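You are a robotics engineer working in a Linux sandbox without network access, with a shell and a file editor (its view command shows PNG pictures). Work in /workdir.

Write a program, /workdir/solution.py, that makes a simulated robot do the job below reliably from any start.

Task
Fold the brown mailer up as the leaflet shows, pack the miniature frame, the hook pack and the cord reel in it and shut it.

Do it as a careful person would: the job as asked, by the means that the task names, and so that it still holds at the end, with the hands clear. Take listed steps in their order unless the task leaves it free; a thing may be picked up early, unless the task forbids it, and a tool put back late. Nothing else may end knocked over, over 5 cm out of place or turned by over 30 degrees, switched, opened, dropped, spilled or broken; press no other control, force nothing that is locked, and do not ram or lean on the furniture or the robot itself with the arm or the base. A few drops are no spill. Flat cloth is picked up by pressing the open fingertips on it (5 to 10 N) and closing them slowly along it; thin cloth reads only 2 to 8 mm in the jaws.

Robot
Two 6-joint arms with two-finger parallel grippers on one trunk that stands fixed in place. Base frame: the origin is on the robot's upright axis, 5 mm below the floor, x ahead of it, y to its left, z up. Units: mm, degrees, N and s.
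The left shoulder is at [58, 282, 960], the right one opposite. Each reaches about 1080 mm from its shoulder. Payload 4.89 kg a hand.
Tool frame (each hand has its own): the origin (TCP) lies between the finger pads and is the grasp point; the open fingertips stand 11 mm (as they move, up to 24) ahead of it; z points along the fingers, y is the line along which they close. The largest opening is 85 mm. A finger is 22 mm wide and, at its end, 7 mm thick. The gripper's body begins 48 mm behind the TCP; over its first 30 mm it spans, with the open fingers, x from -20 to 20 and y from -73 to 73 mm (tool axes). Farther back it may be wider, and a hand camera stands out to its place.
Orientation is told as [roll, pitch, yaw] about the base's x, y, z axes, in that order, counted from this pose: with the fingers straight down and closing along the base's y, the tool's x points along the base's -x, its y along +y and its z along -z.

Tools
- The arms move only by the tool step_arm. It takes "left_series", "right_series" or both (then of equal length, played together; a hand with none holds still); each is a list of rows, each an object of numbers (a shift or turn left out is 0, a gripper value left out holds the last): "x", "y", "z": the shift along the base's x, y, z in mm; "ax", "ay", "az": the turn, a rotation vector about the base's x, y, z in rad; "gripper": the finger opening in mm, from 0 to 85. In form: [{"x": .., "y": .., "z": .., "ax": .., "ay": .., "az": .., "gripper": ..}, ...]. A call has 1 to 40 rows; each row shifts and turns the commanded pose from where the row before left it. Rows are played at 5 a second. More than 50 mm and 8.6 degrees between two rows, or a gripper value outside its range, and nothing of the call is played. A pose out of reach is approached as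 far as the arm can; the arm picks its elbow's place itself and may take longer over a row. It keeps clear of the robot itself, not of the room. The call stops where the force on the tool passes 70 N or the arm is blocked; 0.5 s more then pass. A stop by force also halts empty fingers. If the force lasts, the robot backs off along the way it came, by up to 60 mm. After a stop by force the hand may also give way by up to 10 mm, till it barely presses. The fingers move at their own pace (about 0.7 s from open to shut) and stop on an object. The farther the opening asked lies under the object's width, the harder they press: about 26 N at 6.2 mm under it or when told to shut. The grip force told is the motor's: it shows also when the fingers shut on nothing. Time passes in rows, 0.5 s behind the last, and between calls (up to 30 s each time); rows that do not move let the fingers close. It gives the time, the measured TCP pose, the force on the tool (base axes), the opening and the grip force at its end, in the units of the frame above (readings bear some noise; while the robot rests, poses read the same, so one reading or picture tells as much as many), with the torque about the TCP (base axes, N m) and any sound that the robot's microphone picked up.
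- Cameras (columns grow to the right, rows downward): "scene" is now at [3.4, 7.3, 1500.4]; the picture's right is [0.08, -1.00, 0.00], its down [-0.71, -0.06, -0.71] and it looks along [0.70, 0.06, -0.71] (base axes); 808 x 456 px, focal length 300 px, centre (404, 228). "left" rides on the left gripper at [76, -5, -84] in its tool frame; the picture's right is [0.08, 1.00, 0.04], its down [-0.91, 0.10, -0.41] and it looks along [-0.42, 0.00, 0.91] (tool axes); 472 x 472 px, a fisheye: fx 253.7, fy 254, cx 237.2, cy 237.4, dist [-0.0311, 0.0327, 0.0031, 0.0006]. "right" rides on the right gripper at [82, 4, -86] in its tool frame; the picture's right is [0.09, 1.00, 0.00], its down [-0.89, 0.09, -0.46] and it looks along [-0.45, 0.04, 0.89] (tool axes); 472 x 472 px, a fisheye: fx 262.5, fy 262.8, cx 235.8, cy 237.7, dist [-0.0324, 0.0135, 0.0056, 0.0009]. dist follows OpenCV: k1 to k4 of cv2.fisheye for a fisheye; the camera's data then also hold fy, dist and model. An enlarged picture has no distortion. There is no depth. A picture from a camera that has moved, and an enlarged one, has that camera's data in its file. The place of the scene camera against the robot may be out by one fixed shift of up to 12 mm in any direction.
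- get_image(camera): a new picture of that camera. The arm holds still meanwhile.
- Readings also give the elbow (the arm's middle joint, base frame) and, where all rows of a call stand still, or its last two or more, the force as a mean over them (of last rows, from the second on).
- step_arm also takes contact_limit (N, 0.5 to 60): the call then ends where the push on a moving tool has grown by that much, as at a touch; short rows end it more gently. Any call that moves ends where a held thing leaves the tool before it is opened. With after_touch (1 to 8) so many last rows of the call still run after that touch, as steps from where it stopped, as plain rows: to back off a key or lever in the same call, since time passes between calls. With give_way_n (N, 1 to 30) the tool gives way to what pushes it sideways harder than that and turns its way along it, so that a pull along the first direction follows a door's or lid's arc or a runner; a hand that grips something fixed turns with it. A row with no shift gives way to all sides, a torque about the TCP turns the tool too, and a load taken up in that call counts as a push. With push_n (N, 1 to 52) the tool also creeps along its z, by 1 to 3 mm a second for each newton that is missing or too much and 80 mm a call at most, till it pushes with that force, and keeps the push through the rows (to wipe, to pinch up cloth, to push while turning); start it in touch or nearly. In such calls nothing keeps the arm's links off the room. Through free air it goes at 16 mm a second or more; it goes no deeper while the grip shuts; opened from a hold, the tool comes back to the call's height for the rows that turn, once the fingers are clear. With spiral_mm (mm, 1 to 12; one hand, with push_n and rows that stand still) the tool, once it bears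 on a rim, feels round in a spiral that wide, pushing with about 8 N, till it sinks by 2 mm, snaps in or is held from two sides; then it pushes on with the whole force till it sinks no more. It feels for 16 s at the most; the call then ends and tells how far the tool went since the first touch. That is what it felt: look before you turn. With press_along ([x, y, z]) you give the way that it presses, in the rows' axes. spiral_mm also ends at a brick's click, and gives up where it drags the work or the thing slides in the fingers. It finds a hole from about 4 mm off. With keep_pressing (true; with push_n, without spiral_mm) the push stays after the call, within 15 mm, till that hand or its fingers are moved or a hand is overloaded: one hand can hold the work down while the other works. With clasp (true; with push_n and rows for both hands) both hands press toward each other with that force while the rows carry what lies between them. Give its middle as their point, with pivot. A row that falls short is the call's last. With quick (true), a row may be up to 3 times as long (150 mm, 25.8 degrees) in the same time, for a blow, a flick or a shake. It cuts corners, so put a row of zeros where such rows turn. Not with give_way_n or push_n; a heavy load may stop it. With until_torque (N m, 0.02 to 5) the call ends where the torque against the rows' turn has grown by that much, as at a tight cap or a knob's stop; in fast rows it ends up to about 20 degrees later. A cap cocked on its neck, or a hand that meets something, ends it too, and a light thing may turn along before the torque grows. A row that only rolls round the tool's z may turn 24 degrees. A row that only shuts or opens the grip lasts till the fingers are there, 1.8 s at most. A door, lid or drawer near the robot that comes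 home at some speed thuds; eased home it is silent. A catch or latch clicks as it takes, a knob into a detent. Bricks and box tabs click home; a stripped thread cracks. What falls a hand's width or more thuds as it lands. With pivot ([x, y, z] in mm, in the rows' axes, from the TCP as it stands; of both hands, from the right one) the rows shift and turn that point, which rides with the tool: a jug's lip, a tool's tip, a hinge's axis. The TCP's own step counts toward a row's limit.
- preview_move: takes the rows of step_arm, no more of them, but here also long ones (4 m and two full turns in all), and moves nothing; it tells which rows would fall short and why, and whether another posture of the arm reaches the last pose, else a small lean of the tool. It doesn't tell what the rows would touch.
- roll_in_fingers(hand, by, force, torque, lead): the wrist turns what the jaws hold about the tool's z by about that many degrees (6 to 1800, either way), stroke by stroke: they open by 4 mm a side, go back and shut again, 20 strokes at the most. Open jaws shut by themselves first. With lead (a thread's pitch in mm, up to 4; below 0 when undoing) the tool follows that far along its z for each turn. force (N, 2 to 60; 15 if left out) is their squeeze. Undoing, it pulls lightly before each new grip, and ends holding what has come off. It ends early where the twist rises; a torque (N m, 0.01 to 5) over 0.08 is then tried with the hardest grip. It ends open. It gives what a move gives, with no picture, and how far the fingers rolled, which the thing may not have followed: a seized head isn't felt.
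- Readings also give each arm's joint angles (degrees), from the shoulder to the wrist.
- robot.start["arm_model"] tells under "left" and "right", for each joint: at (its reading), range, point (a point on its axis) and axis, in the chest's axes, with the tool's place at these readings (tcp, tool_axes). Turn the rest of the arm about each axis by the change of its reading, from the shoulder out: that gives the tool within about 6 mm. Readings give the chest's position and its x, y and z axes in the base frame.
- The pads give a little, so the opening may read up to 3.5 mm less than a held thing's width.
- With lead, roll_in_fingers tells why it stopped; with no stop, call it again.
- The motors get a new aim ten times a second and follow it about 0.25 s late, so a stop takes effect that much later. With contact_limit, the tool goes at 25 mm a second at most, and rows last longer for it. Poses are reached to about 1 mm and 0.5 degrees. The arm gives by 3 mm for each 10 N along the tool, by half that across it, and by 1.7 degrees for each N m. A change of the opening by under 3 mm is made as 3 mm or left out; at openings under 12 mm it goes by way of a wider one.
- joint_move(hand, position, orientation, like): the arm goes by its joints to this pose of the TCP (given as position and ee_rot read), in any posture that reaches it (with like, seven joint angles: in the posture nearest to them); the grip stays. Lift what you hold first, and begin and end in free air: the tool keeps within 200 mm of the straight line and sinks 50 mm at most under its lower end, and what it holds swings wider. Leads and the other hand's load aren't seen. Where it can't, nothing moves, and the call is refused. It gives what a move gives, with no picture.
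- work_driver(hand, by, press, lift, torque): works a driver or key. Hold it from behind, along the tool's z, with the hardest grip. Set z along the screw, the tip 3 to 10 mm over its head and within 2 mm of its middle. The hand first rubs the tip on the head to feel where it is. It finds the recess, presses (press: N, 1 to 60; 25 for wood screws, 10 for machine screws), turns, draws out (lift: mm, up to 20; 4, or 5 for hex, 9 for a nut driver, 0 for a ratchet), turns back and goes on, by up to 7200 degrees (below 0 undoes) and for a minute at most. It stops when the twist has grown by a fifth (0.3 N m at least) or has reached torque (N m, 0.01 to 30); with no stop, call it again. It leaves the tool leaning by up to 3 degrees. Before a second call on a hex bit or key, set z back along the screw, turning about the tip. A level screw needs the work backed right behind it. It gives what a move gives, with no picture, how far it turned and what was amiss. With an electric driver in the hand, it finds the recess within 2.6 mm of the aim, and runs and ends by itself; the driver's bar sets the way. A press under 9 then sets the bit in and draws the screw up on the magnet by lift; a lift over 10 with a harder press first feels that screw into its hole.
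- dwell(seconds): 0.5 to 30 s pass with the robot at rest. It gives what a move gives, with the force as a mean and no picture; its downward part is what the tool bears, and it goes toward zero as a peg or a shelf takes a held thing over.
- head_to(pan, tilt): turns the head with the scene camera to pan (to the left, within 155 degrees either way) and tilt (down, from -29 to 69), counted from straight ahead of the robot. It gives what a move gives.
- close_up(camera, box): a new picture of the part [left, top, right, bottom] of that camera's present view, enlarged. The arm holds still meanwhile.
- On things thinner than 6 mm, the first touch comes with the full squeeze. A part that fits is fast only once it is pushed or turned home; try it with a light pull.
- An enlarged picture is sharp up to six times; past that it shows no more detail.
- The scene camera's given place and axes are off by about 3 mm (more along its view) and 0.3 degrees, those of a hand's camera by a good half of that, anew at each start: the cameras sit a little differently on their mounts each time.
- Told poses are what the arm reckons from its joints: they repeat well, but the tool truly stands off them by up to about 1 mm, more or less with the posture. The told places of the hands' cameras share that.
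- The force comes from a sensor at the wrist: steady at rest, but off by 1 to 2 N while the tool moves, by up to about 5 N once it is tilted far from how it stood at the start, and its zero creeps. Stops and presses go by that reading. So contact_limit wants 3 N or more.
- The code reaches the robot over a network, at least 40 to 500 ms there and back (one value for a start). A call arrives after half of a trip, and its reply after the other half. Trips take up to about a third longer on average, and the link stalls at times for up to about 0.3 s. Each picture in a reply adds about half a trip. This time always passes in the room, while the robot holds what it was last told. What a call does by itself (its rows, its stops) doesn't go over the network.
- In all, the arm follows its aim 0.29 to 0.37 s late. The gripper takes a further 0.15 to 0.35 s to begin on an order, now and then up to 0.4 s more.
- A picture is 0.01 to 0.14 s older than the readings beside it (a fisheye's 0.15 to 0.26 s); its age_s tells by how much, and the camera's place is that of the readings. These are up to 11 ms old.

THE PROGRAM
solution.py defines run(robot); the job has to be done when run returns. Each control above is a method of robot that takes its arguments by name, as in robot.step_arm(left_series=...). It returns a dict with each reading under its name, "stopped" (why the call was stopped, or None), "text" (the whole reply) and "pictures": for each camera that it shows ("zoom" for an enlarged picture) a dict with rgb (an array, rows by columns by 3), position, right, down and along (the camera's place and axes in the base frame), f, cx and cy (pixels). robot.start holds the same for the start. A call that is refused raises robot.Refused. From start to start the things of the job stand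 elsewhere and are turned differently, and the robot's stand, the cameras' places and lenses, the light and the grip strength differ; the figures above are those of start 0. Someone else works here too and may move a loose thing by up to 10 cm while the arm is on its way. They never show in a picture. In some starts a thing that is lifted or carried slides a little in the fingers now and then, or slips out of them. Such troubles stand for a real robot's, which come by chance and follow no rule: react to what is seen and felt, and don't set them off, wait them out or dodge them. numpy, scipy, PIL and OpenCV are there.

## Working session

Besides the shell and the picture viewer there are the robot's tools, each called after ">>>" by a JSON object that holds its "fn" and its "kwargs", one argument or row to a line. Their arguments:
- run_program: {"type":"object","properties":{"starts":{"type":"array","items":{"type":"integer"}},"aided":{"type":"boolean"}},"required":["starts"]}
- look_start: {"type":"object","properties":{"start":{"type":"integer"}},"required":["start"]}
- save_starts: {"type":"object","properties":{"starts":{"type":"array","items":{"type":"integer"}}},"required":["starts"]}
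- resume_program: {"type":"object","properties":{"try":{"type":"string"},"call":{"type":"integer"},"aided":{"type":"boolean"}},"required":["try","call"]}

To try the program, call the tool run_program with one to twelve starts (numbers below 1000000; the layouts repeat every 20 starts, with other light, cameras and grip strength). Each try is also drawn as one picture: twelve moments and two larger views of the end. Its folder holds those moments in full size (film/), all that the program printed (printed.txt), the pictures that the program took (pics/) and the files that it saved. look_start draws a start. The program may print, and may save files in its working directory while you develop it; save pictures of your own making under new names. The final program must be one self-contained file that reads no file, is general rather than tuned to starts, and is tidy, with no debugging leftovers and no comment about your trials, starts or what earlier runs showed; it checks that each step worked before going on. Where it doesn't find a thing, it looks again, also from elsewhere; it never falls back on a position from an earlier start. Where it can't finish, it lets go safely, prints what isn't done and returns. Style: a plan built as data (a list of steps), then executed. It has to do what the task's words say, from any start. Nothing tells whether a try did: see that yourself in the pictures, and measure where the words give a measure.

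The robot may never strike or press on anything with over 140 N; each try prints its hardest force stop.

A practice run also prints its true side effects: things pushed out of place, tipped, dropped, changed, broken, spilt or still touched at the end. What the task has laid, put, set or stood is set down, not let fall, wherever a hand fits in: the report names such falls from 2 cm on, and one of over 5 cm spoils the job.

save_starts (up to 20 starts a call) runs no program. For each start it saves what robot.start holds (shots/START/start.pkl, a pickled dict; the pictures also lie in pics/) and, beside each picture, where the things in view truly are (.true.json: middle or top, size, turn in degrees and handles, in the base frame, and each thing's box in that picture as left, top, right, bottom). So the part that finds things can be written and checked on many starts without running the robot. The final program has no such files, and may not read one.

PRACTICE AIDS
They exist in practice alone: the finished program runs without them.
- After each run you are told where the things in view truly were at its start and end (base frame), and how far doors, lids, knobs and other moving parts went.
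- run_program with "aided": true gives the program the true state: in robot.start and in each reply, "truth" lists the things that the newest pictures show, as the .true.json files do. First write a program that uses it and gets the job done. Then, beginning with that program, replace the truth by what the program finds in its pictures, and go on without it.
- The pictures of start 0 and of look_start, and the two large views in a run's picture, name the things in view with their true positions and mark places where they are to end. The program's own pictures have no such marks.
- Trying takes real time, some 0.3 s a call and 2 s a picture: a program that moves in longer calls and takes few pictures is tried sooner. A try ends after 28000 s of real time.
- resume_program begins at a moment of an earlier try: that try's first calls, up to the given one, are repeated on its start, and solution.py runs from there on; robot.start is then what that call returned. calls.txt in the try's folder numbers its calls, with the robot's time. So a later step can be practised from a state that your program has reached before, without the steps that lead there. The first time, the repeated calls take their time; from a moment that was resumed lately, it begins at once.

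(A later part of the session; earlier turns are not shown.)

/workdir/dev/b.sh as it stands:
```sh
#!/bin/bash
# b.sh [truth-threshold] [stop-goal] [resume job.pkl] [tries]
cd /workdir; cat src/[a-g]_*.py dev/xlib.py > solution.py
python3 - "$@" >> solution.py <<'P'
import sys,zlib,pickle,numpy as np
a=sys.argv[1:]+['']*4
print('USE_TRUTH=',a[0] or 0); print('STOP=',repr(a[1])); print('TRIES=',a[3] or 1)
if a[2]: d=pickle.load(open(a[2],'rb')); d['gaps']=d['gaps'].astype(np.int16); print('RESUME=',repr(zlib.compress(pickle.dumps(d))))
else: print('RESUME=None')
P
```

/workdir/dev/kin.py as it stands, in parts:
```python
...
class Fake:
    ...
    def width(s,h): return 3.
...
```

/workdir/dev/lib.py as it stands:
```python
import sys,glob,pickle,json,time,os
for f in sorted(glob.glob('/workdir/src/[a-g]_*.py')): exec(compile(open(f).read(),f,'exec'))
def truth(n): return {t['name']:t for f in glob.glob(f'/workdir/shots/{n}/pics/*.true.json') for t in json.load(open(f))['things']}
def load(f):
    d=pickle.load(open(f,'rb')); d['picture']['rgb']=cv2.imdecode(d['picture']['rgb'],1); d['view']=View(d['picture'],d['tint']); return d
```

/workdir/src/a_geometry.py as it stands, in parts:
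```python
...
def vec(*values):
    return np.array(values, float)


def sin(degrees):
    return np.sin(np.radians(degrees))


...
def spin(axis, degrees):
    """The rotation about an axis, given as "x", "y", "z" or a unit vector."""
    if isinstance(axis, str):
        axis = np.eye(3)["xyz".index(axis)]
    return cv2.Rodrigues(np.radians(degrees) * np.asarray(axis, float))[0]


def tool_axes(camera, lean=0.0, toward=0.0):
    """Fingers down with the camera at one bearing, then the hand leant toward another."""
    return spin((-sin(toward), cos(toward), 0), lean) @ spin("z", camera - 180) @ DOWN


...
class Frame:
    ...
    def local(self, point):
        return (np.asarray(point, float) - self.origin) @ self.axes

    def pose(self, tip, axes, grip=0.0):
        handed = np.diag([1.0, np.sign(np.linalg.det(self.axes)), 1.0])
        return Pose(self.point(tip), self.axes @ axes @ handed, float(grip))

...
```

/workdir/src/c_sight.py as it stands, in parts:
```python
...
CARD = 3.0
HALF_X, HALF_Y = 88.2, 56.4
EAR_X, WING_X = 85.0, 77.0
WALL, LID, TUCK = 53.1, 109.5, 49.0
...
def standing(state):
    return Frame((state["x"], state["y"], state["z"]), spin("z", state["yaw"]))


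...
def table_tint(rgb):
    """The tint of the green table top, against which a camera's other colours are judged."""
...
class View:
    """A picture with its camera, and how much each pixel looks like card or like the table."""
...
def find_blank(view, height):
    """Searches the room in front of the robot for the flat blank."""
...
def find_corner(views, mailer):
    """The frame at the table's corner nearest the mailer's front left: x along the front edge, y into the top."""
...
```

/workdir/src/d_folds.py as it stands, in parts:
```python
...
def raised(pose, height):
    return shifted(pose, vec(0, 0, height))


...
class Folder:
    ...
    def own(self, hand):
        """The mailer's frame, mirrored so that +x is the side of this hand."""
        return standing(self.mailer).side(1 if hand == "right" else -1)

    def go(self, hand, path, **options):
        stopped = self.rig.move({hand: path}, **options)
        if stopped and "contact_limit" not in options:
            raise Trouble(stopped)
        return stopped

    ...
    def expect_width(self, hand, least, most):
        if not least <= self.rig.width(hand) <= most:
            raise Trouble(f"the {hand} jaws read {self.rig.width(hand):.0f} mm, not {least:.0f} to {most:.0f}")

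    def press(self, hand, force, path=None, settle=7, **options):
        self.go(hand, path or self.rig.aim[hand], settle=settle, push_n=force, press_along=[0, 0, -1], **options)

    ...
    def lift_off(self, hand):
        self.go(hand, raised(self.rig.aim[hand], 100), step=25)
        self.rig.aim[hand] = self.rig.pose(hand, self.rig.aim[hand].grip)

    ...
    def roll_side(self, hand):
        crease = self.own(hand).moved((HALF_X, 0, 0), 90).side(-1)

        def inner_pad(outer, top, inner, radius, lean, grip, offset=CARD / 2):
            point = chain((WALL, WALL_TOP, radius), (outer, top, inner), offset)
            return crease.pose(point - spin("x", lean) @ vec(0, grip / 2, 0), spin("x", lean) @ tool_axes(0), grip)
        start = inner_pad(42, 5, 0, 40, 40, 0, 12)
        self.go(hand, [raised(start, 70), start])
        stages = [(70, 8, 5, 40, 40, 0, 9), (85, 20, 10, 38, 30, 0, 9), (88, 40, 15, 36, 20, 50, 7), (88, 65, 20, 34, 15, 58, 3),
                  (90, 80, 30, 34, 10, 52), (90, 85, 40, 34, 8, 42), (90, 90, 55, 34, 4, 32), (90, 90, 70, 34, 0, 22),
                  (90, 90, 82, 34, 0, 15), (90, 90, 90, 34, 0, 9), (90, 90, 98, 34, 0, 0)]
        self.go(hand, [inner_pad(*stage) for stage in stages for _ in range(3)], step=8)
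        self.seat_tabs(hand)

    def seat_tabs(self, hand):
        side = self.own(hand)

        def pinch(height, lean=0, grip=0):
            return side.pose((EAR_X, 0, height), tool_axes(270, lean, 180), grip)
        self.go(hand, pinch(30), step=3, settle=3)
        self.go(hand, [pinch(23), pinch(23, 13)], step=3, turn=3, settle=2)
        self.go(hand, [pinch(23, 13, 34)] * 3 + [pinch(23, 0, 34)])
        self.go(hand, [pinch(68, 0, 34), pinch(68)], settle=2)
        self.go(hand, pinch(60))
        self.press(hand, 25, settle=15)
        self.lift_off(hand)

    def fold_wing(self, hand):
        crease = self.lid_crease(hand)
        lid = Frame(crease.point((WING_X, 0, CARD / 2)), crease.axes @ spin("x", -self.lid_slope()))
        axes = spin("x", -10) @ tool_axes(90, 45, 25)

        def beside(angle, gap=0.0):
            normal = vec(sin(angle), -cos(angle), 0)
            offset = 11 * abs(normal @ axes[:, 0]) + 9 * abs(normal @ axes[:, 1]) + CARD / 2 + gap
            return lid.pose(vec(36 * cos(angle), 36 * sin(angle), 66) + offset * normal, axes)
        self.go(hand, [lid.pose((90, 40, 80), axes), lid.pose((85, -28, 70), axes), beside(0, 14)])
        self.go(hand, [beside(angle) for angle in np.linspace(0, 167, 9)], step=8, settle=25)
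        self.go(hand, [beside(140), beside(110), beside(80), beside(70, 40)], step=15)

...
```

```bash
cd /workdir && cat dev/t_plan.py dev/t_obs.py dev/ov2.py dev/m.py; ls dev; ls runs | tail -5; cat shots/0/pics/000_scene.true.json | head -c 2500
```

```text
from lib import *
for n in map(int,sys.argv[1:]):
    T=truth(n); m=T['brown mailer']; S=pickle.load(open(f'/workdir/shots/{n}/start.pkl','rb')); v=View(S['pictures']['scene'],table_tint(S['pictures']['scene']['rgb']))
    z=m['foot_top_z'][0]; s,_=find_blank(v,z); D=Desk(S,v,find_corner([v],s)); t=time.time()
    items={k:dict(x=T[k]['centre'][0],y=T[k]['centre'][1],z=z,yaw=T[k]['yaw'],length=T[k]['size'][0],width=T[k]['size'][1]) for k in ITEMS}
    P=make_plan(D,s,items); out=[]
    for st in(P[:2],P[2:3],P[3:12]+P[15:]):
        F=standing({**st[0].hold.place,'z':z}); zero=dict(x=0,y=0,yaw=0)
        tr=Rehearsal([q._replace(hold=q.hold._replace(place=zero)) for q in st]).tracks; mg=D.margins({h:(F.point(a),F.axes@b) for h,(a,b) in tr.items()}); i=np.argmin(mg)
        out.append(f"{st[-1].hand[0]} {D.corner.local(F.origin)[:2].round().astype(int)} {place_of(F)['yaw']-place_of(D.corner)['yaw']:.0f} {'lrx'[i//9]}.{'far near bench j6 sing s1 s2 s3 obst'.split()[i%9]} {mg[i]:.0f}")
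    t=time.time()-t
    class R: pass
    r=R(); r.start=S; j=Job(Rig(r)); j.desk=D; j.items=items; j.mailer={**s,**P[3].hold.place}
    for q in P[:12]: j.mailer.update(q.leaves)
    for k in ITEMS:
        g=j.choose_grasp(k,items[k]); rt=j.route(k,items[k],g); rt=[backed(rt[0],90)]+rt
        pts=np.vstack([face.mean(0)+sh*(face-face.mean(0)) for face in mailer_shape(j.mailer) for sh in(.4,1)])
        mg=D.margins({g.hand:track([p for l in zip(rt,rt[1:]) for p in between(*l)]),OTHER[g.hand]:track([j.park_pose(OTHER[g.hand])])},pts); i=np.argmin(mg)
        out.append(f"{g.hand[0]}{g.lean} {'lrx'[i//10]}.{'far near bench j6 sing s1 s2 s3 obst box'.split()[i%10]} {mg[i]:.0f}")
    print(n,round(t),D.corner.local(standing(s).origin)[:2].round().astype(int),' | '.join(out),flush=True)
from lib import *
tiles=[]
for n in map(int,sys.argv[1:]):
    T=truth(n); m=T['brown mailer']; S=pickle.load(open(f'/workdir/shots/{n}/start.pkl','rb')); v=View(S['pictures']['scene'],table_tint(S['pictures']['scene']['rgb']))
    z=m['foot_top_z'][0]; s,q=find_blank(v,z); C=standing(find_corner([v],s)); t0=time.time(); O=find_obstacles(v,C); t0=time.time()-t0
    im=v.rgb[:,:,::-1].copy()
    for f in O[:1]+O[8:-1]: cv2.polylines(im,[np.int32(v.pixels(f))],1,(0,0,255),1)
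    g=grid_on(C,np.arange(-50,1000,3.4),np.arange(-50,850,3.4)); tiles.append(v.from_above(im,g).astype('u1')[::-1]); e=np.hypot(s['x']-m['centre'][0],s['y']-m['centre'][1])
    if 'box frame door' in T or q<.9 or e>20: print(n,round(q,2),round(e),'box frame door' in T and (O[-2].mean(0)-T['box frame door']['centre']).round(),round(t0,1))
cv2.imwrite('m.png',np.vstack([np.hstack(tiles[i:i+5]) for i in range(0,len(tiles),5)]))
from t_loc import *
out=[]
for f in sys.argv[1:]:
    d=load(glob.glob('/workdir/runs/'+f+'*.pkl')[0]); v=d['view']; F=mailer_shape(fine(d)); P=v.pixels(np.vstack(F)); c=(P.clip(0,471).min(0)+P.clip(0,471).max(0))/2; k=660/(np.ptp(P.clip(0,471),axis=0).max()+20)
    M=np.array([[k,0,330-k*c[0]],[0,k,330-k*c[1]]]); a=cv2.warpAffine((255*(v.rgb[:,:,::-1]/255.)**.7).astype('u1'),M,(660,660)); W=lambda p:np.int32((p@M[:,:2].T+M[:,2])*16)
    seen,n,found=v.edges(F,*card_layers(v),8)
    for p,q in zip(W(P[seen]),W(found)): cv2.circle(a,p,20,(0,255,255),-1,cv2.LINE_AA,4); cv2.circle(a,q,20,(0,0,255),-1,cv2.LINE_AA,4)
    out.append(a)
cv2.imwrite('/workdir/dev/m.png',np.hstack(out))
#!/usr/bin/env python3
"""montage: m.py [-c cols] [-s scale] files... -> dev/m.png (names relative to the last run allowed)"""
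import sys,glob,os,cv2,numpy as np
a=sys.argv[1:]; cols=2; sc=1.0
while a and a[0] in('-c','-s'):
    if a[0]=='-c': cols=int(a[1])
    else: sc=float(a[1])
    a=a[2:]
last=sorted(glob.glob('/workdir/runs/*'))[-1]
fs=[]
for f in a: fs+=sorted(glob.glob(f)) or sorted(glob.glob(last+'/'+f+'.png'))
ims=[]
for f in fs:
    im=cv2.resize(cv2.imread(f),None,fx=sc,fy=sc,interpolation=cv2.INTER_AREA)
    im=(255*(im/255.)**0.75).astype('u1')
    cv2.putText(im,(os.path.basename(os.path.dirname(f))[-9:]+'/' if len(set(map(os.path.dirname,fs)))>1 else '')+os.path.basename(f)[:-4],(3,14),0,0.5,(0,255,255),1); ims.append(im)
h=max(i.shape[0] for i in ims); w=max(i.shape[1] for i in ims); cols=min(cols,len(ims))
W=np.zeros((h*((len(ims)+cols-1)//cols),w*cols,3),'u1')
for k,i in enumerate(ims): W[k//cols*h:k//cols*h+i.shape[0],k%cols*w:k%cols*w+i.shape[1]]=i
cv2.imwrite('/workdir/dev/m.png',W)
arm.py
b.sh
d_folds_old.py
e1.py
e_back2.py
e_front.py
e_full.py
e_shut.py
geom.py
kin.py
l.sh
leaf.png
lib.py
m.png
m.py
ortho.png
orthos.py
ov.py
ov2.py
p2.py
place.py
scenes0.png
scenes1.png
t_col.py
t_find.py
t_item.py
t_loc.py
t_obs.py
t_plan.py
tables.pkl
xlib.py
035_start2
036_start2
037_start0
037_start10
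037_start2
{"time_s": 0.0, "things": [{"name": "brown mailer", "centre": [646.0, -76.0, 747.0], "size": [176.0, 113.0, 3.0], "yaw": -53.0, "tilt": 0, "foot_top_z": [745.0, 748.0], "box": [415, 232, 479, 277]}, {"name": "miniature frame", "centre": [610.0, 229.0, 753.0], "size": [77.0, 56.0, 17.0], "yaw": 172.0, "tilt": 0, "foot_top_z": [745.0, 762.0], "box": [339, 243, 364, 267]}, {"name": "brown mailer inside", "top": [650.0, -74.0, 748.0], "size": [132.0, 86.0], "yaw": -53.0}, {"name": "hook pack", "centre": [958.0, -2.0, 754.0], "size": [47.0, 34.0, 17.0], "yaw": 97.0, "tilt": 0, "foot_top_z": [745.0, 762.0], "box": [420, 187, 433, 196]}, {"name": "cord reel", "centre": [869.0, 109.0, 755.0], "size": [42.0, 42.0, 19.0], "yaw": -75.0, "tilt": 0, "foot_top_z": [745.0, 764.0], "box": [391, 199, 403, 210]}, {"name": "mailer leaflet", "centre": [866.0, 290.0, 878.0], "size": [420.0, 193.0, 265.0], "yaw": -39.0, "tilt": 0, "foot_top_z": [745.0, 1010.0], "box": [272, 116, 406, 246]}, {"name": "brown mailer left lid wing", "centre": [720.0, 101.0, 747.0], "handles": [[720.0, 121.0, 747.0]], "moves": "turns", "axis": [0.8, 0.61, 0.0], "pivot": [729.0, 84.0, 747.0], "now": 0.0, "shut_open": [90.0, 0.0], "box": [385, 224, 408, 242]}, {"name": "brown mailer left back ear", "centre": [645.0, 60.0, 747.0], "handles": [[630.0, 74.0, 747.0]], "moves": "turns", "axis": [0.8, 0.61, 0.0], "pivot": [662.0, 42.0, 747.0], "now": 0.0, "shut_open": [90.0, 0.0], "box": [397, 243, 415, 259]}, {"name": "brown mailer left inner wall", "centre": [541.0, 62.0, 747.0], "handles": [[530.0, 77.0, 747.0]], "moves": "turns", "axis": [0.8, 0.61, 0.0], "pivot": [557.0, 42.0, 747.0], "now": 0.0, "shut_open": [90.0, 0.0], "box": [387, 262, 419, 293]}, {"name": "brown mailer front wall", "centre": [581.0, -126.0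, 747.0], "moves": "turns", "axis": [-0.61, 0.8, 0.0], "pivot": [601.0, -110.0, 747.0], "now": 0.0, "shut_open": [90.0, 0.0], "box": [437, 254, 490, 290]}, {"name": "brown mailer right front ear", "centre": [648.0, -213.0, 747.0], "handles": [[663.0, -226.0, 747.0]], "moves": "turns", "axis": [-0.8, -0.61, 0.0], "pivot": [631.0, -195.0, 747.0], "now": -0.0, "shut_open": [90.0, 0.0], "box": [480, 248, 498, 264]}, {"name": "brown mailer left wall top", "centre": [559.0, 39.0, 747.0], "moves": "turns", "axis": [0.8, 0.61, 0.0], "pivot": [561.0, 36.0, 747.0], "now": 0.0, "shut_open": [90.0, 0.0], "box": [400, 261, 421, 286]}, {"name": "brown mailer left outer wall", "centre": [577.0, 15.0, 747.0], "m
```

```bash
cd /workdir/dev && cat > t_c12.py <<'E'
from lib import *
tiles=[]
for n in map(int,sys.argv[1:]):
    T=truth(n); m=T['brown mailer']; S=pickle.load(open(f'/workdir/shots/{n}/start.pkl','rb')); g=table_tint(S['pictures']['scene']['rgb']); v=View(S['pictures']['scene'],g)
    print(n,g)
    tiles.append(np.hstack([v.rgb[:,:,::-1],(np.dstack([v.blue,v.table,v.card])*255).astype('u1')]))
cv2.imwrite('m.png',np.vstack(tiles))
E
python3 t_c12.py 12 3
```

```text
12 [-0.00707983  0.1416616 ]
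3 [-0.1428732  0.2112136]
```

View /workdir/dev/m.png

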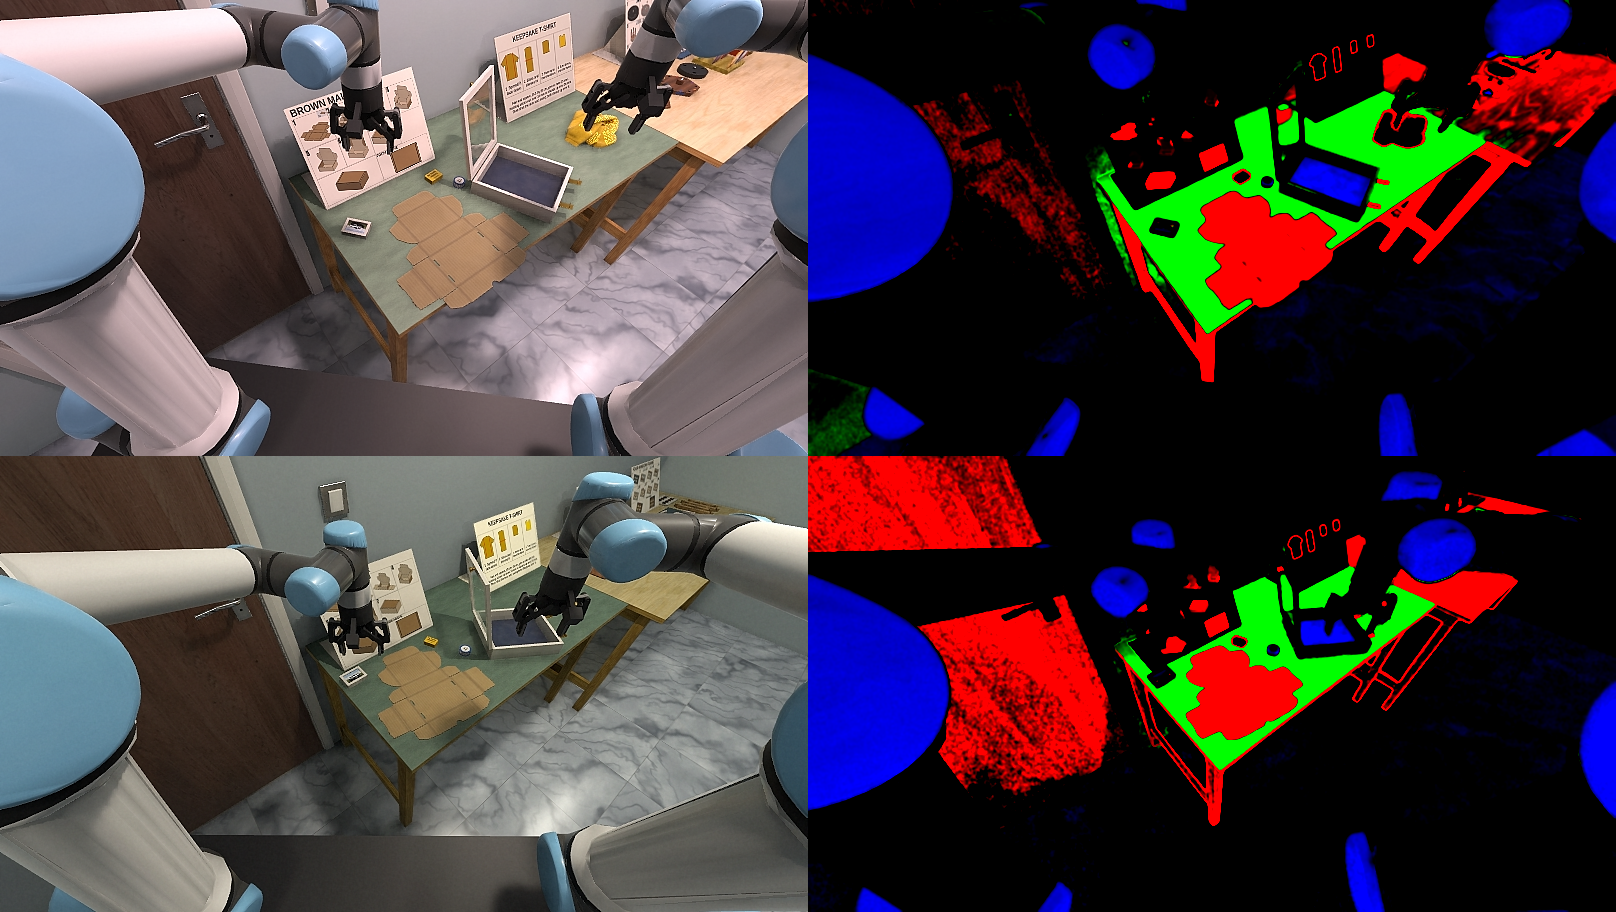

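```bash
cd /workdir/dev && cat > t_c12.py <<'E'
from lib import *
tb=pickle.load(open('tables.pkl','rb')); print(type(tb), tb[0] if not isinstance(tb,dict) else tb[0])
for n in range(40):
    T=truth(n); m=T['brown mailer']; S=pickle.load(open(f'/workdir/shots/{n}/start.pkl','rb')); g=table_tint(S['pictures']['scene']['rgb']); v=View(S['pictures']['scene'],g)
    z=m['foot_top_z'][0]; s,q=find_blank(v,z); c=find_corner([v],s); C=standing(c)
    print(n,round(q,2),C.local(standing(s).origin)[:2].round(),round(c['yaw']),round(T['mailer leaflet']['yaw']) if 'mailer leaflet' in T else '',C.local(T['mailer leaflet']['centre'])[:2].round() if 'mailer leaflet' in T else '',end=' | ' if n%2==0 else '\n')
E
python3 t_c12.py
```

```text
<class 'dict'> {'m': [646.0, -76.0, 747.0], 'yaw': -53.0, 'a': np.float64(313.29571150348204), 'b': np.float64(120.30318332623858), 'rel': np.float64(-14.375)}
0 1.0 [313. 117.] -39 -39 [248. 540.] | 1 1.0 [189. 156.] -38 -38 [241. 533.]
2 1.0 [179. 147.] -43 -43 [251. 526.] | 3 0.99 [228. 138.] -51  
4 0.99 [254. 164.] -58   | 5 1.0 [288. 159.] -43 -43 [244. 532.]
6 1.0 [219. 107.] -53 -53 [245. 527.] | 7 0.99 [280. 105.] -45 -46 [272. 523.]
8 1.0 [268. 117.] -58   | 9 1.0 [259. 130.] -50 -51 [255. 541.]
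10 1.0 [256.  98.] -101   | 11 0.99 [310. 122.] -36 -35 [274. 528.]
12 0.98 [220. -58.] -22 -48 [403. 377.] | 13 0.99 [261. 114.] -100  
14 1.0 [238. 135.] -54   | 15 0.99 [322. 123.] -49  
16 1.0 [229. 124.] -96 -96 [259. 534.] | 17 0.99 [332. 173.] -42 -43 [318. 526.]
18 0.99 [186. 145.] -57   | 19 0.99 [268. 118.] -50 -49 [249. 523.]
20 1.0 [313. 119.] -38 -39 [256. 530.] | 21 0.99 [191. 156.] -39 -38 [252. 529.]
22 1.0 [180. 147.] -43 -43 [253. 533.] | 23 0.98 [228. 138.] -52  
24 1.0 [252. 159.] -57 -57 [259. 532.] | 25 1.0 [284. 159.] -43 -43 [244. 531.]
26 1.0 [221. 111.] -52 -53 [243. 523.] | 27 0.99 [282. 107.] -46 -46 [268. 527.]
28 0.99 [266. 115.] -58   | 29 1.0 [258. 129.] -51 -50 [238. 538.]
30 0.99 [260. 101.] -101   | 31 0.99 [313. 124.] -36  
32 1.0 [279.  74.] -47   | 33 0.99 [259. 110.] -100  
34 1.0 [268. 177.] -62   | 35 1.0 [322. 121.] -48  
36 0.99 [229. 122.] -96   | 37 1.0 [288. 168.] -42 -43 [275. 533.]
38 1.0 [185. 145.] -56   | 39 1.0 [267. 115.] -50 -49 [240. 527.]
```

```bash
cd /workdir && grep -n "^==" runs/037_start0/log.txt; sed -n '/^== lock the right/,$p' runs/037_start0/log.txt | cut -c1-200 | head -20;  sed -n '/^== lock the left/,/^== fold the right outer/p' runs/037_start0/log.txt | cut -c1-200; sed -n '/^== lock the right/,/^== pack/p' runs/037_start2/log.txt | cut -c1-200; sed -n '/^== fold the left front ear/,/^== fold the left outer/p' runs/037_start2/log.txt | cut -c1-200
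```

```text
12:== lift the back wall left call 10 t 16
48:== set the back wall upright left call 47 t 100
57:== fold the front wall up right call 56 t 129
73:== fold the right front ear in right call 72 t 170
90:== fold the right back ear in right call 88 t 209
98:== fold the left front ear in left call 95 t 230
115:== fold the left back ear in left call 112 t 270
123:== square the back wall left call 119 t 292
128:== fold the left outer wall up left call 124 t 303
141:== lock the left inner wall left call 136 t 332
154:== fold the right outer wall up right call 149 t 368
176:== lock the right inner wall right call 171 t 416
== lock the right inner wall right call 171 t 416
[172] roll_side R(168 1 63|-1 -1 0|0) 
[173] roll_side R(80 1 26|3 -1 8|21) eRF=90 eRB=90 oR=89 tR=98 iR=59 
[174] roll_side R(81 2 26|-10 -2 15|19) tR=94 iR=67 
[175] seat_tabs R(82 1 26|-8 1 -7|18) tR=92 iR=70 
[176] seat_tabs R(84 1 28|2 -4 14|22) eRF=94 eRB=94 tR=85 iR=77 
[177] seat_tabs R(84 1 23|-2 1 0|34) eRF=89 eRB=89 tR=73 iR=83 
[178] seat_tabs R(85 1 69|1 0 0|1) oR=42 tR=55 iR=53 
[179] seat_tabs R(85 1 60|0 0 1|0) oR=38 tR=60 iR=61 ['stopped in row 1 (right hand): the held thing left the tool; the commanded pose is now the measured one']
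[180] withdraw R(85 0 60|0 0 1|15) oR=46 
[181] withdraw R(85 0 191|1 0 0|15) 
[182] withdraw R(170 -60 169|0 0 0|15) iR=53 
[183] release L(-32 -57 5|0 0 2|3) 
[184] release L(-33 -57 7|0 -1 0|40) 
[185] lift_off L(-33 -57 107|0 -1 0|40) 
[186] release L(-170 -60 170|0 0 0|40) tR=54 
real 742
END {'F': 90, 'B': 88, 'lid': -13, 'tuck': -6, 'eLF': 90, 'eRF': 89, 'eLB': 90, 'eRB': 89, 'oL': 90, 'oR': 46, 'tL': 91, 'tR': 54, 'iL': 88, 'iR': 53, 'wL': 1, 'wR': 0} [([-187.0, 128.0, 8.0], 0), ([1
== lock the left inner wall left call 136 t 332
[137] roll_side L(-170 -1 63|0 0 -1|0) 
[138] roll_side L(-80 -1 24|2 0 6|23) eLF=93 eLB=92 oL=90 tL=99 iL=58 
[139] roll_side L(-81 -1 24|13 -2 10|20) eLF=89 eLB=89 tL=95 iL=66 
[140] seat_tabs L(-84 -1 26|10 -1 -8|18) tL=86 iL=78 mailer(-3 1 2 y1 t1) 
[141] seat_tabs L(-86 0 27|-2 1 11|21) eLF=94 eLB=94 tL=79 iL=87 
[142] seat_tabs L(-87 -1 22|0 1 0|34) eLF=90 eLB=90 iL=101 
[143] seat_tabs L(-88 -1 67|0 0 0|0) 
[144] seat_tabs L(-87 -1 59|0 0 0|0) 
[145] seat_tabs L(-85 -1 55|-2 -4 26|0) tL=92 iL=88 ['heard: click, click']
[146] lift_off L(-86 -1 144|-1 0 0|0) 
[147] perform L(-170 -60 169|0 0 0|0) 
  # locate err [ 1.1  2.8 -0.4] 0.0 left outer 90/90 lid -11/-12
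== fold the right outer wall up right call 149 t 368
== lock the right inner wall right call 167 t 375
[168] roll_side R(171 4 68|9 1 7|0) oR=44 
[169] roll_side R(79 3 25|0 -3 3|23) eRF=90 eRB=90 oR=89 tR=98 iR=56 
[170] roll_side R(82 3 25|-4 -2 5|17) tR=85 iR=80 
[171] seat_tabs R(85 3 28|-1 0 -8|9) tR=72 iR=108 mailer(0 1 3 y0 t2) 
[172] seat_tabs R(86 4 27|9 0 8|14) tR=88 iR=92 ['heard: click, click']
[173] seat_tabs R(84 3 25|0 0 -1|34) tR=83 iR=96 mailer(-1 1 2 y0 t0) 
[174] seat_tabs R(84 2 69|0 -1 0|0) 
[175] seat_tabs R(84 2 62|-1 0 -1|0) 
[176] seat_tabs R(83 3 55|0 -6 25|0) tR=92 iR=88 
[177] lift_off R(84 2 144|0 0 0|0) 
[178] perform R(170 -56 170|0 0 0|0) 
  # locate err [-1.1  1.5 -0.1] -0.3 lid -20/-19 right outer 100/90
  # corrected
== pack the miniature frame None call 180 t 410
== fold the left front ear in left call 91 t 207
[92] release L(-30 -57 6|1 0 1|3) 
[93] release L(-30 -57 8|1 0 0|40) F=76 
[94] lift_off L(-31 -57 108|1 0 1|40) 
[95] release L(-170 -61 169|1 0 0|40) 
[96] pinch_front R(31 -56 7|1 -1 0|54) 
[97] pinch_front R(31 -56 7|-1 -1 0|3) F=90 mailer(1 0 2 y1 t0) 
[98] pinch_front R(33 -59 8|0 -1 0|3) mailer(3 -2 3 y1 t1) 
[99] pinch_front R(33 -58 6|3 -5 30|3) 
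  # locate err [ 1.2  1.7 -0.1] 0.4 lid -29/-22
  # corrected
[102] fold_ear L(-120 -111 30|1 0 0|0) 
[103] fold_ear L(-46 -31 10|1 0 0|0) eLF=164 
[104] fold_ear L(-46 -31 10|1 0 0|0) 
[105] fold_ear L(-89 -20 80|2 0 0|0) eLF=96 
[106] perform L(-168 -60 170|1 0 0|0) 
  # locate err [ 1.9  0.9 -0.1] 0.7 lid -35/-22 left front ear 104/96
  # corrected
== fold the left back ear in left call 108 t 245
[109] fold_ear L(-122 110 30|1 0 2|0) 
[110] fold_ear L(-45 34 11|1 -2 2|0) eLB=162 
[111] fold_ear L(-45 34 11|1 -2 1|0) 
[112] fold_ear L(-88 20 80|1 -1 1|0) eLB=95 
[113] perform L(-167 -62 170|1 0 0|0) 
  # locate err [ 1.2  1.2 -0.1] 0.7 lid -34/-22 left back ear 94/95
  # corrected
== square the back wall left call 115 t 264
[116] square_back L(-111 119 105|1 0 1|0) 
[117] square_back L(-159 94 104|2 0 1|0) B=90 
[118] perform L(-167 -62 170|1 0 0|0) lid=-18 
  # locate err [ 0.4  1.3 -0.1] 0.7 lid -13/-18 back 90/90
== fold the left outer wall up left call 120 t 273
```

```bash
cd /workdir && python3 - <<'E'
import re
p='src/d_folds.py'; s=open(p).read()
a=s.index("        stages = [(70, 8, 5, 40, 40, 0, 9)"); b=s.index("    def fold_wing")
s=s[:a]+'''        stages = [(70, 8, 5, 40, 40, 0, 9), (85, 20, 10, 38, 30, 0, 9), (88, 40, 15, 36, 20, 50, 7), (88, 65, 20, 34, 15, 58, 3),
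                  (90, 80, 30, 34, 10, 52), (90, 85, 40, 34, 6, 43), (90, 90, 52, 36, -3, 36)]
        self.go(hand, [inner_pad(*stage) for stage in stages for _ in range(3)], step=8)
        self.seat_tabs(hand)

    def seat_tabs(self, hand):
        """Squeezes the double wall and rocks the jaws, which lifts the tabs over the floor and lets them into their slots."""
        side = self.own(hand)

        def astride(lean, gap, grip=0):
            rim = vec(HALF_X + CARD / 2, 0, WALL + CARD)
            return side.pose(rim + spin("y", -lean) @ vec(-gap / 2, 0, -32), tool_axes(270, lean, 180), grip)
        self.go(hand, astride(13, 36, 36), step=4, turn=3)
        for lean in (13, 9, 5, 0):
            self.go(hand, astride(lean, 13 + 0.8 * lean), step=3, turn=2, settle=3)
            if self.rig.width(hand) < 12 + 32 * sin(lean):
                break
        self.go(hand, astride(14, 17), step=3, turn=3, settle=2)
        self.press(hand, 20)
        self.expect_width(hand, 8, 20)
        self.go(hand, [astride(14, 17)] + [astride(14, 17, 34)] * 3 + [astride(0, 10, 34)])
        top = side.pose((EAR_X, 0, WALL + CARD + 4), tool_axes(270))
        self.go(hand, [raised(top, 8)._replace(grip=34), raised(top, 8)], settle=2)
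        self.go(hand, top)
        self.press(hand, 25, settle=12)
        self.lift_off(hand)

'''+s[b:]
open(p,'w').write(s)
E
dev/b.sh 3 pack runs/037_start0/job171.pkl
```

```text
(no output)
```

>>> {"fn": "resume_program", "kwargs": {
  "try": "037_start0",
  "call": 171,
  "aided": true
}}

```text
start 0: the program ran to its end; ended at 451 s after 15 calls; force stops 0; side effects: mailer is still touched; mailer front is still touched; picture: runs/038_start0/film.png
truly, at the start (base frame, mm): brown mailer middle [646.0, -76.0, 747.0], turned -53.0 degrees; miniature frame middle [610.0, 229.0, 753.0], turned 172.0 degrees; brown mailer inside top [650.0, -74.0, 748.0], turned -53.0 degrees; hook pack middle [958.0, -2.0, 754.0], turned 97.0 degrees; cord reel middle [869.0, 109.0, 755.0], turned -75.0 degrees; mailer leaflet middle [866.0, 290.0, 878.0], turned -39.0 degrees; brown mailer left lid wing middle [720.0, 101.0, 747.0], turned to 0.0 degrees (shut 90.0, open 0.0); brown mailer left back ear middle [645.0, 60.0, 747.0], turned to 0.0 degrees (shut 90.0, open 0.0); brown mailer left inner wall middle [541.0, 62.0, 747.0], turned to 0.0 degrees (shut 90.0, open 0.0); brown mailer front wall middle [581.0, -126.0, 747.0], turned to 0.0 degrees (shut 90.0, open 0.0); brown mailer right front ear middle [648.0, -213.0, 747.0], turned to -0.0 degrees (shut 90.0, open 0.0); brown mailer left wall top middle [559.0, 39.0, 747.0], turned to 0.0 degrees (shut 90.0, open 0.0); brown mailer left outer wall middle [577.0, 15.0, 747.0], turned to -0.0 degrees (shut 90.0, open 0.0); light switch rocker middle [911.0, 385.0, 1198.0], turned to 7.0 degrees (shut -7.0, open 7.0); brown mailer left front ear middle [515.0, -38.0, 747.0], turned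 to -0.0 degrees (shut 90.0, open 0.0); brown mailer right outer wall middle [716.0, -168.0, 747.0], turned to -0.0 degrees (shut 90.0, open 0.0)
truly, at the end (base frame, mm): brown mailer middle [562.0, 7.0, 747.0], turned -68.0 degrees; miniature frame middle [610.0, 229.0, 753.0], turned 172.0 degrees; brown mailer inside top [565.0, 9.0, 748.0], turned -68.0 degrees; hook pack middle [958.0, -2.0, 754.0], turned 97.0 degrees; cord reel middle [869.0, 109.0, 755.0], turned -75.0 degrees; brown mailer front wall middle [509.0, -14.0, 773.0], turned to 89.5 degrees (shut 90.0, open 0.0); brown mailer left inner wall middle [531.0, 83.0, 773.0], turned to 88.4 degrees (shut 90.0, open 0.0); brown mailer left outer wall middle [528.0, 89.0, 773.0], turned to 89.5 degrees (shut 90.0, open 0.0); brown mailer left wall top middle [530.0, 86.0, 800.0], turned to 90.9 degrees (shut 90.0, open 0.0); brown mailer back wall middle [614.0, 29.0, 773.0], turned to 89.3 degrees (shut 90.0, open 0.0); brown mailer right inner wall middle [592.0, -68.0, 774.0], turned to 89.6 degrees (shut 90.0, open 0.0); brown mailer right wall top middle [594.0, -72.0, 800.0], turned to 89.6 degrees (shut 90.0, open 0.0); brown mailer right outer wall middle [595.0, -75.0, 773.0], turned to 89.5 degrees (shut 90.0, open 0.0); brown mailer lid middle [627.0, 34.0, 853.0], turned to -12.9 degrees (shut 90.0, open 0.0); brown mailer left lid wing middle [590.0, 123.0, 854.0], turned to 1.4 degrees (shut 90.0, open 0.0); brown mailer right lid wing middle [663.0, -55.0, 854.0], turned to 0.0 degrees (shut 90.0, open 0.0)
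truly, parts that move: brown mailer left lid wing turns from 90 (shut) to 0 (open) degrees: 0 at the start, 0 to 1.5 on the way, 1.4 at the end; brown mailer left back ear turns from 90 (shut) to 0 (open) degrees: 0 at the start, -64.2 to 162 on the way, 89.5 at the end; brown mailer left inner wall turns from 90 (shut) to 0 (open) degrees: 0 at the start, 0 to 100.9 on the way, 88.4 at the end; brown mailer front wall turns from 90 (shut) to 0 (open) degrees: 0 at the start, 0 to 137 on the way, 89.5 at the end; brown mailer right front ear turns from 90 (shut) to 0 (open) degrees: -0 at the start, -4.9 to 165.4 on the way, 89.5 at the end; brown mailer left wall top turns from 90 (shut) to 0 (open) degrees: 0 at the start, 0 to 98.9 on the way, 90.9 at the end; brown mailer left outer wall turns from 90 (shut) to 0 (open) degrees: -0 at the start, -0 to 90.6 on the way, 89.5 at the end; light switch rocker turns from -7 (shut) to 7 (open) degrees: 7 at the start, 7 to 7 on the way, 7 at the end
```

```bash
cd /workdir && cut -c1-200 runs/038_start0/log.txt; cat runs/038_start0/printed.txt
```

```text
== lock the right inner wall right call 1 t 418
[2] roll_side R(168 1 63|-1 -1 0|0) F=89 eLF=90 eLB=90 eRB=96 oL=90 oR=49 tL=91 iL=88 
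[3] roll_side R(76 1 30|0 0 4|36) eRF=91 eRB=91 oR=88 tR=98 iR=38 
[4] seat_tabs R(79 2 23|1 1 5|37) B=88 iR=52 
[5] seat_tabs R(88 2 25|9 0 7|15) oR=90 tR=69 iR=111 
[6] seat_tabs R(88 2 25|0 1 4|15) 
[7] seat_tabs R(88 2 24|0 -2 20|15) 
[8] seat_tabs R(85 -1 16|0 0 0|34) eRF=90 tR=77 iR=102 
[9] seat_tabs R(86 -2 60|0 0 0|0) 
[10] seat_tabs R(86 -1 56|0 -1 9|0) tR=81 iR=98 ['heard: click, click']
[11] seat_tabs R(86 -1 55|-1 -5 25|0) tR=91 iR=90 
[12] lift_off R(86 -2 144|0 0 -1|0) lid=-13 
[13] perform R(169 -60 169|0 0 0|0) 
  # locate err [ 0.1 -1.1 -0.4] 1.2 right outer 92/90 lid -17/-13
real 69
END {'F': 90, 'B': 89, 'lid': -13, 'tuck': -6, 'eLF': 90, 'eRF': 90, 'eLB': 90, 'eRB': 90, 'oL': 90, 'oR': 90, 'tL': 91, 'tR': 90, 'iL': 88, 'iR': 90, 'wL': 1, 'wR': 0} [([-188.0, 128.0, 8.0], 0), ([1
```

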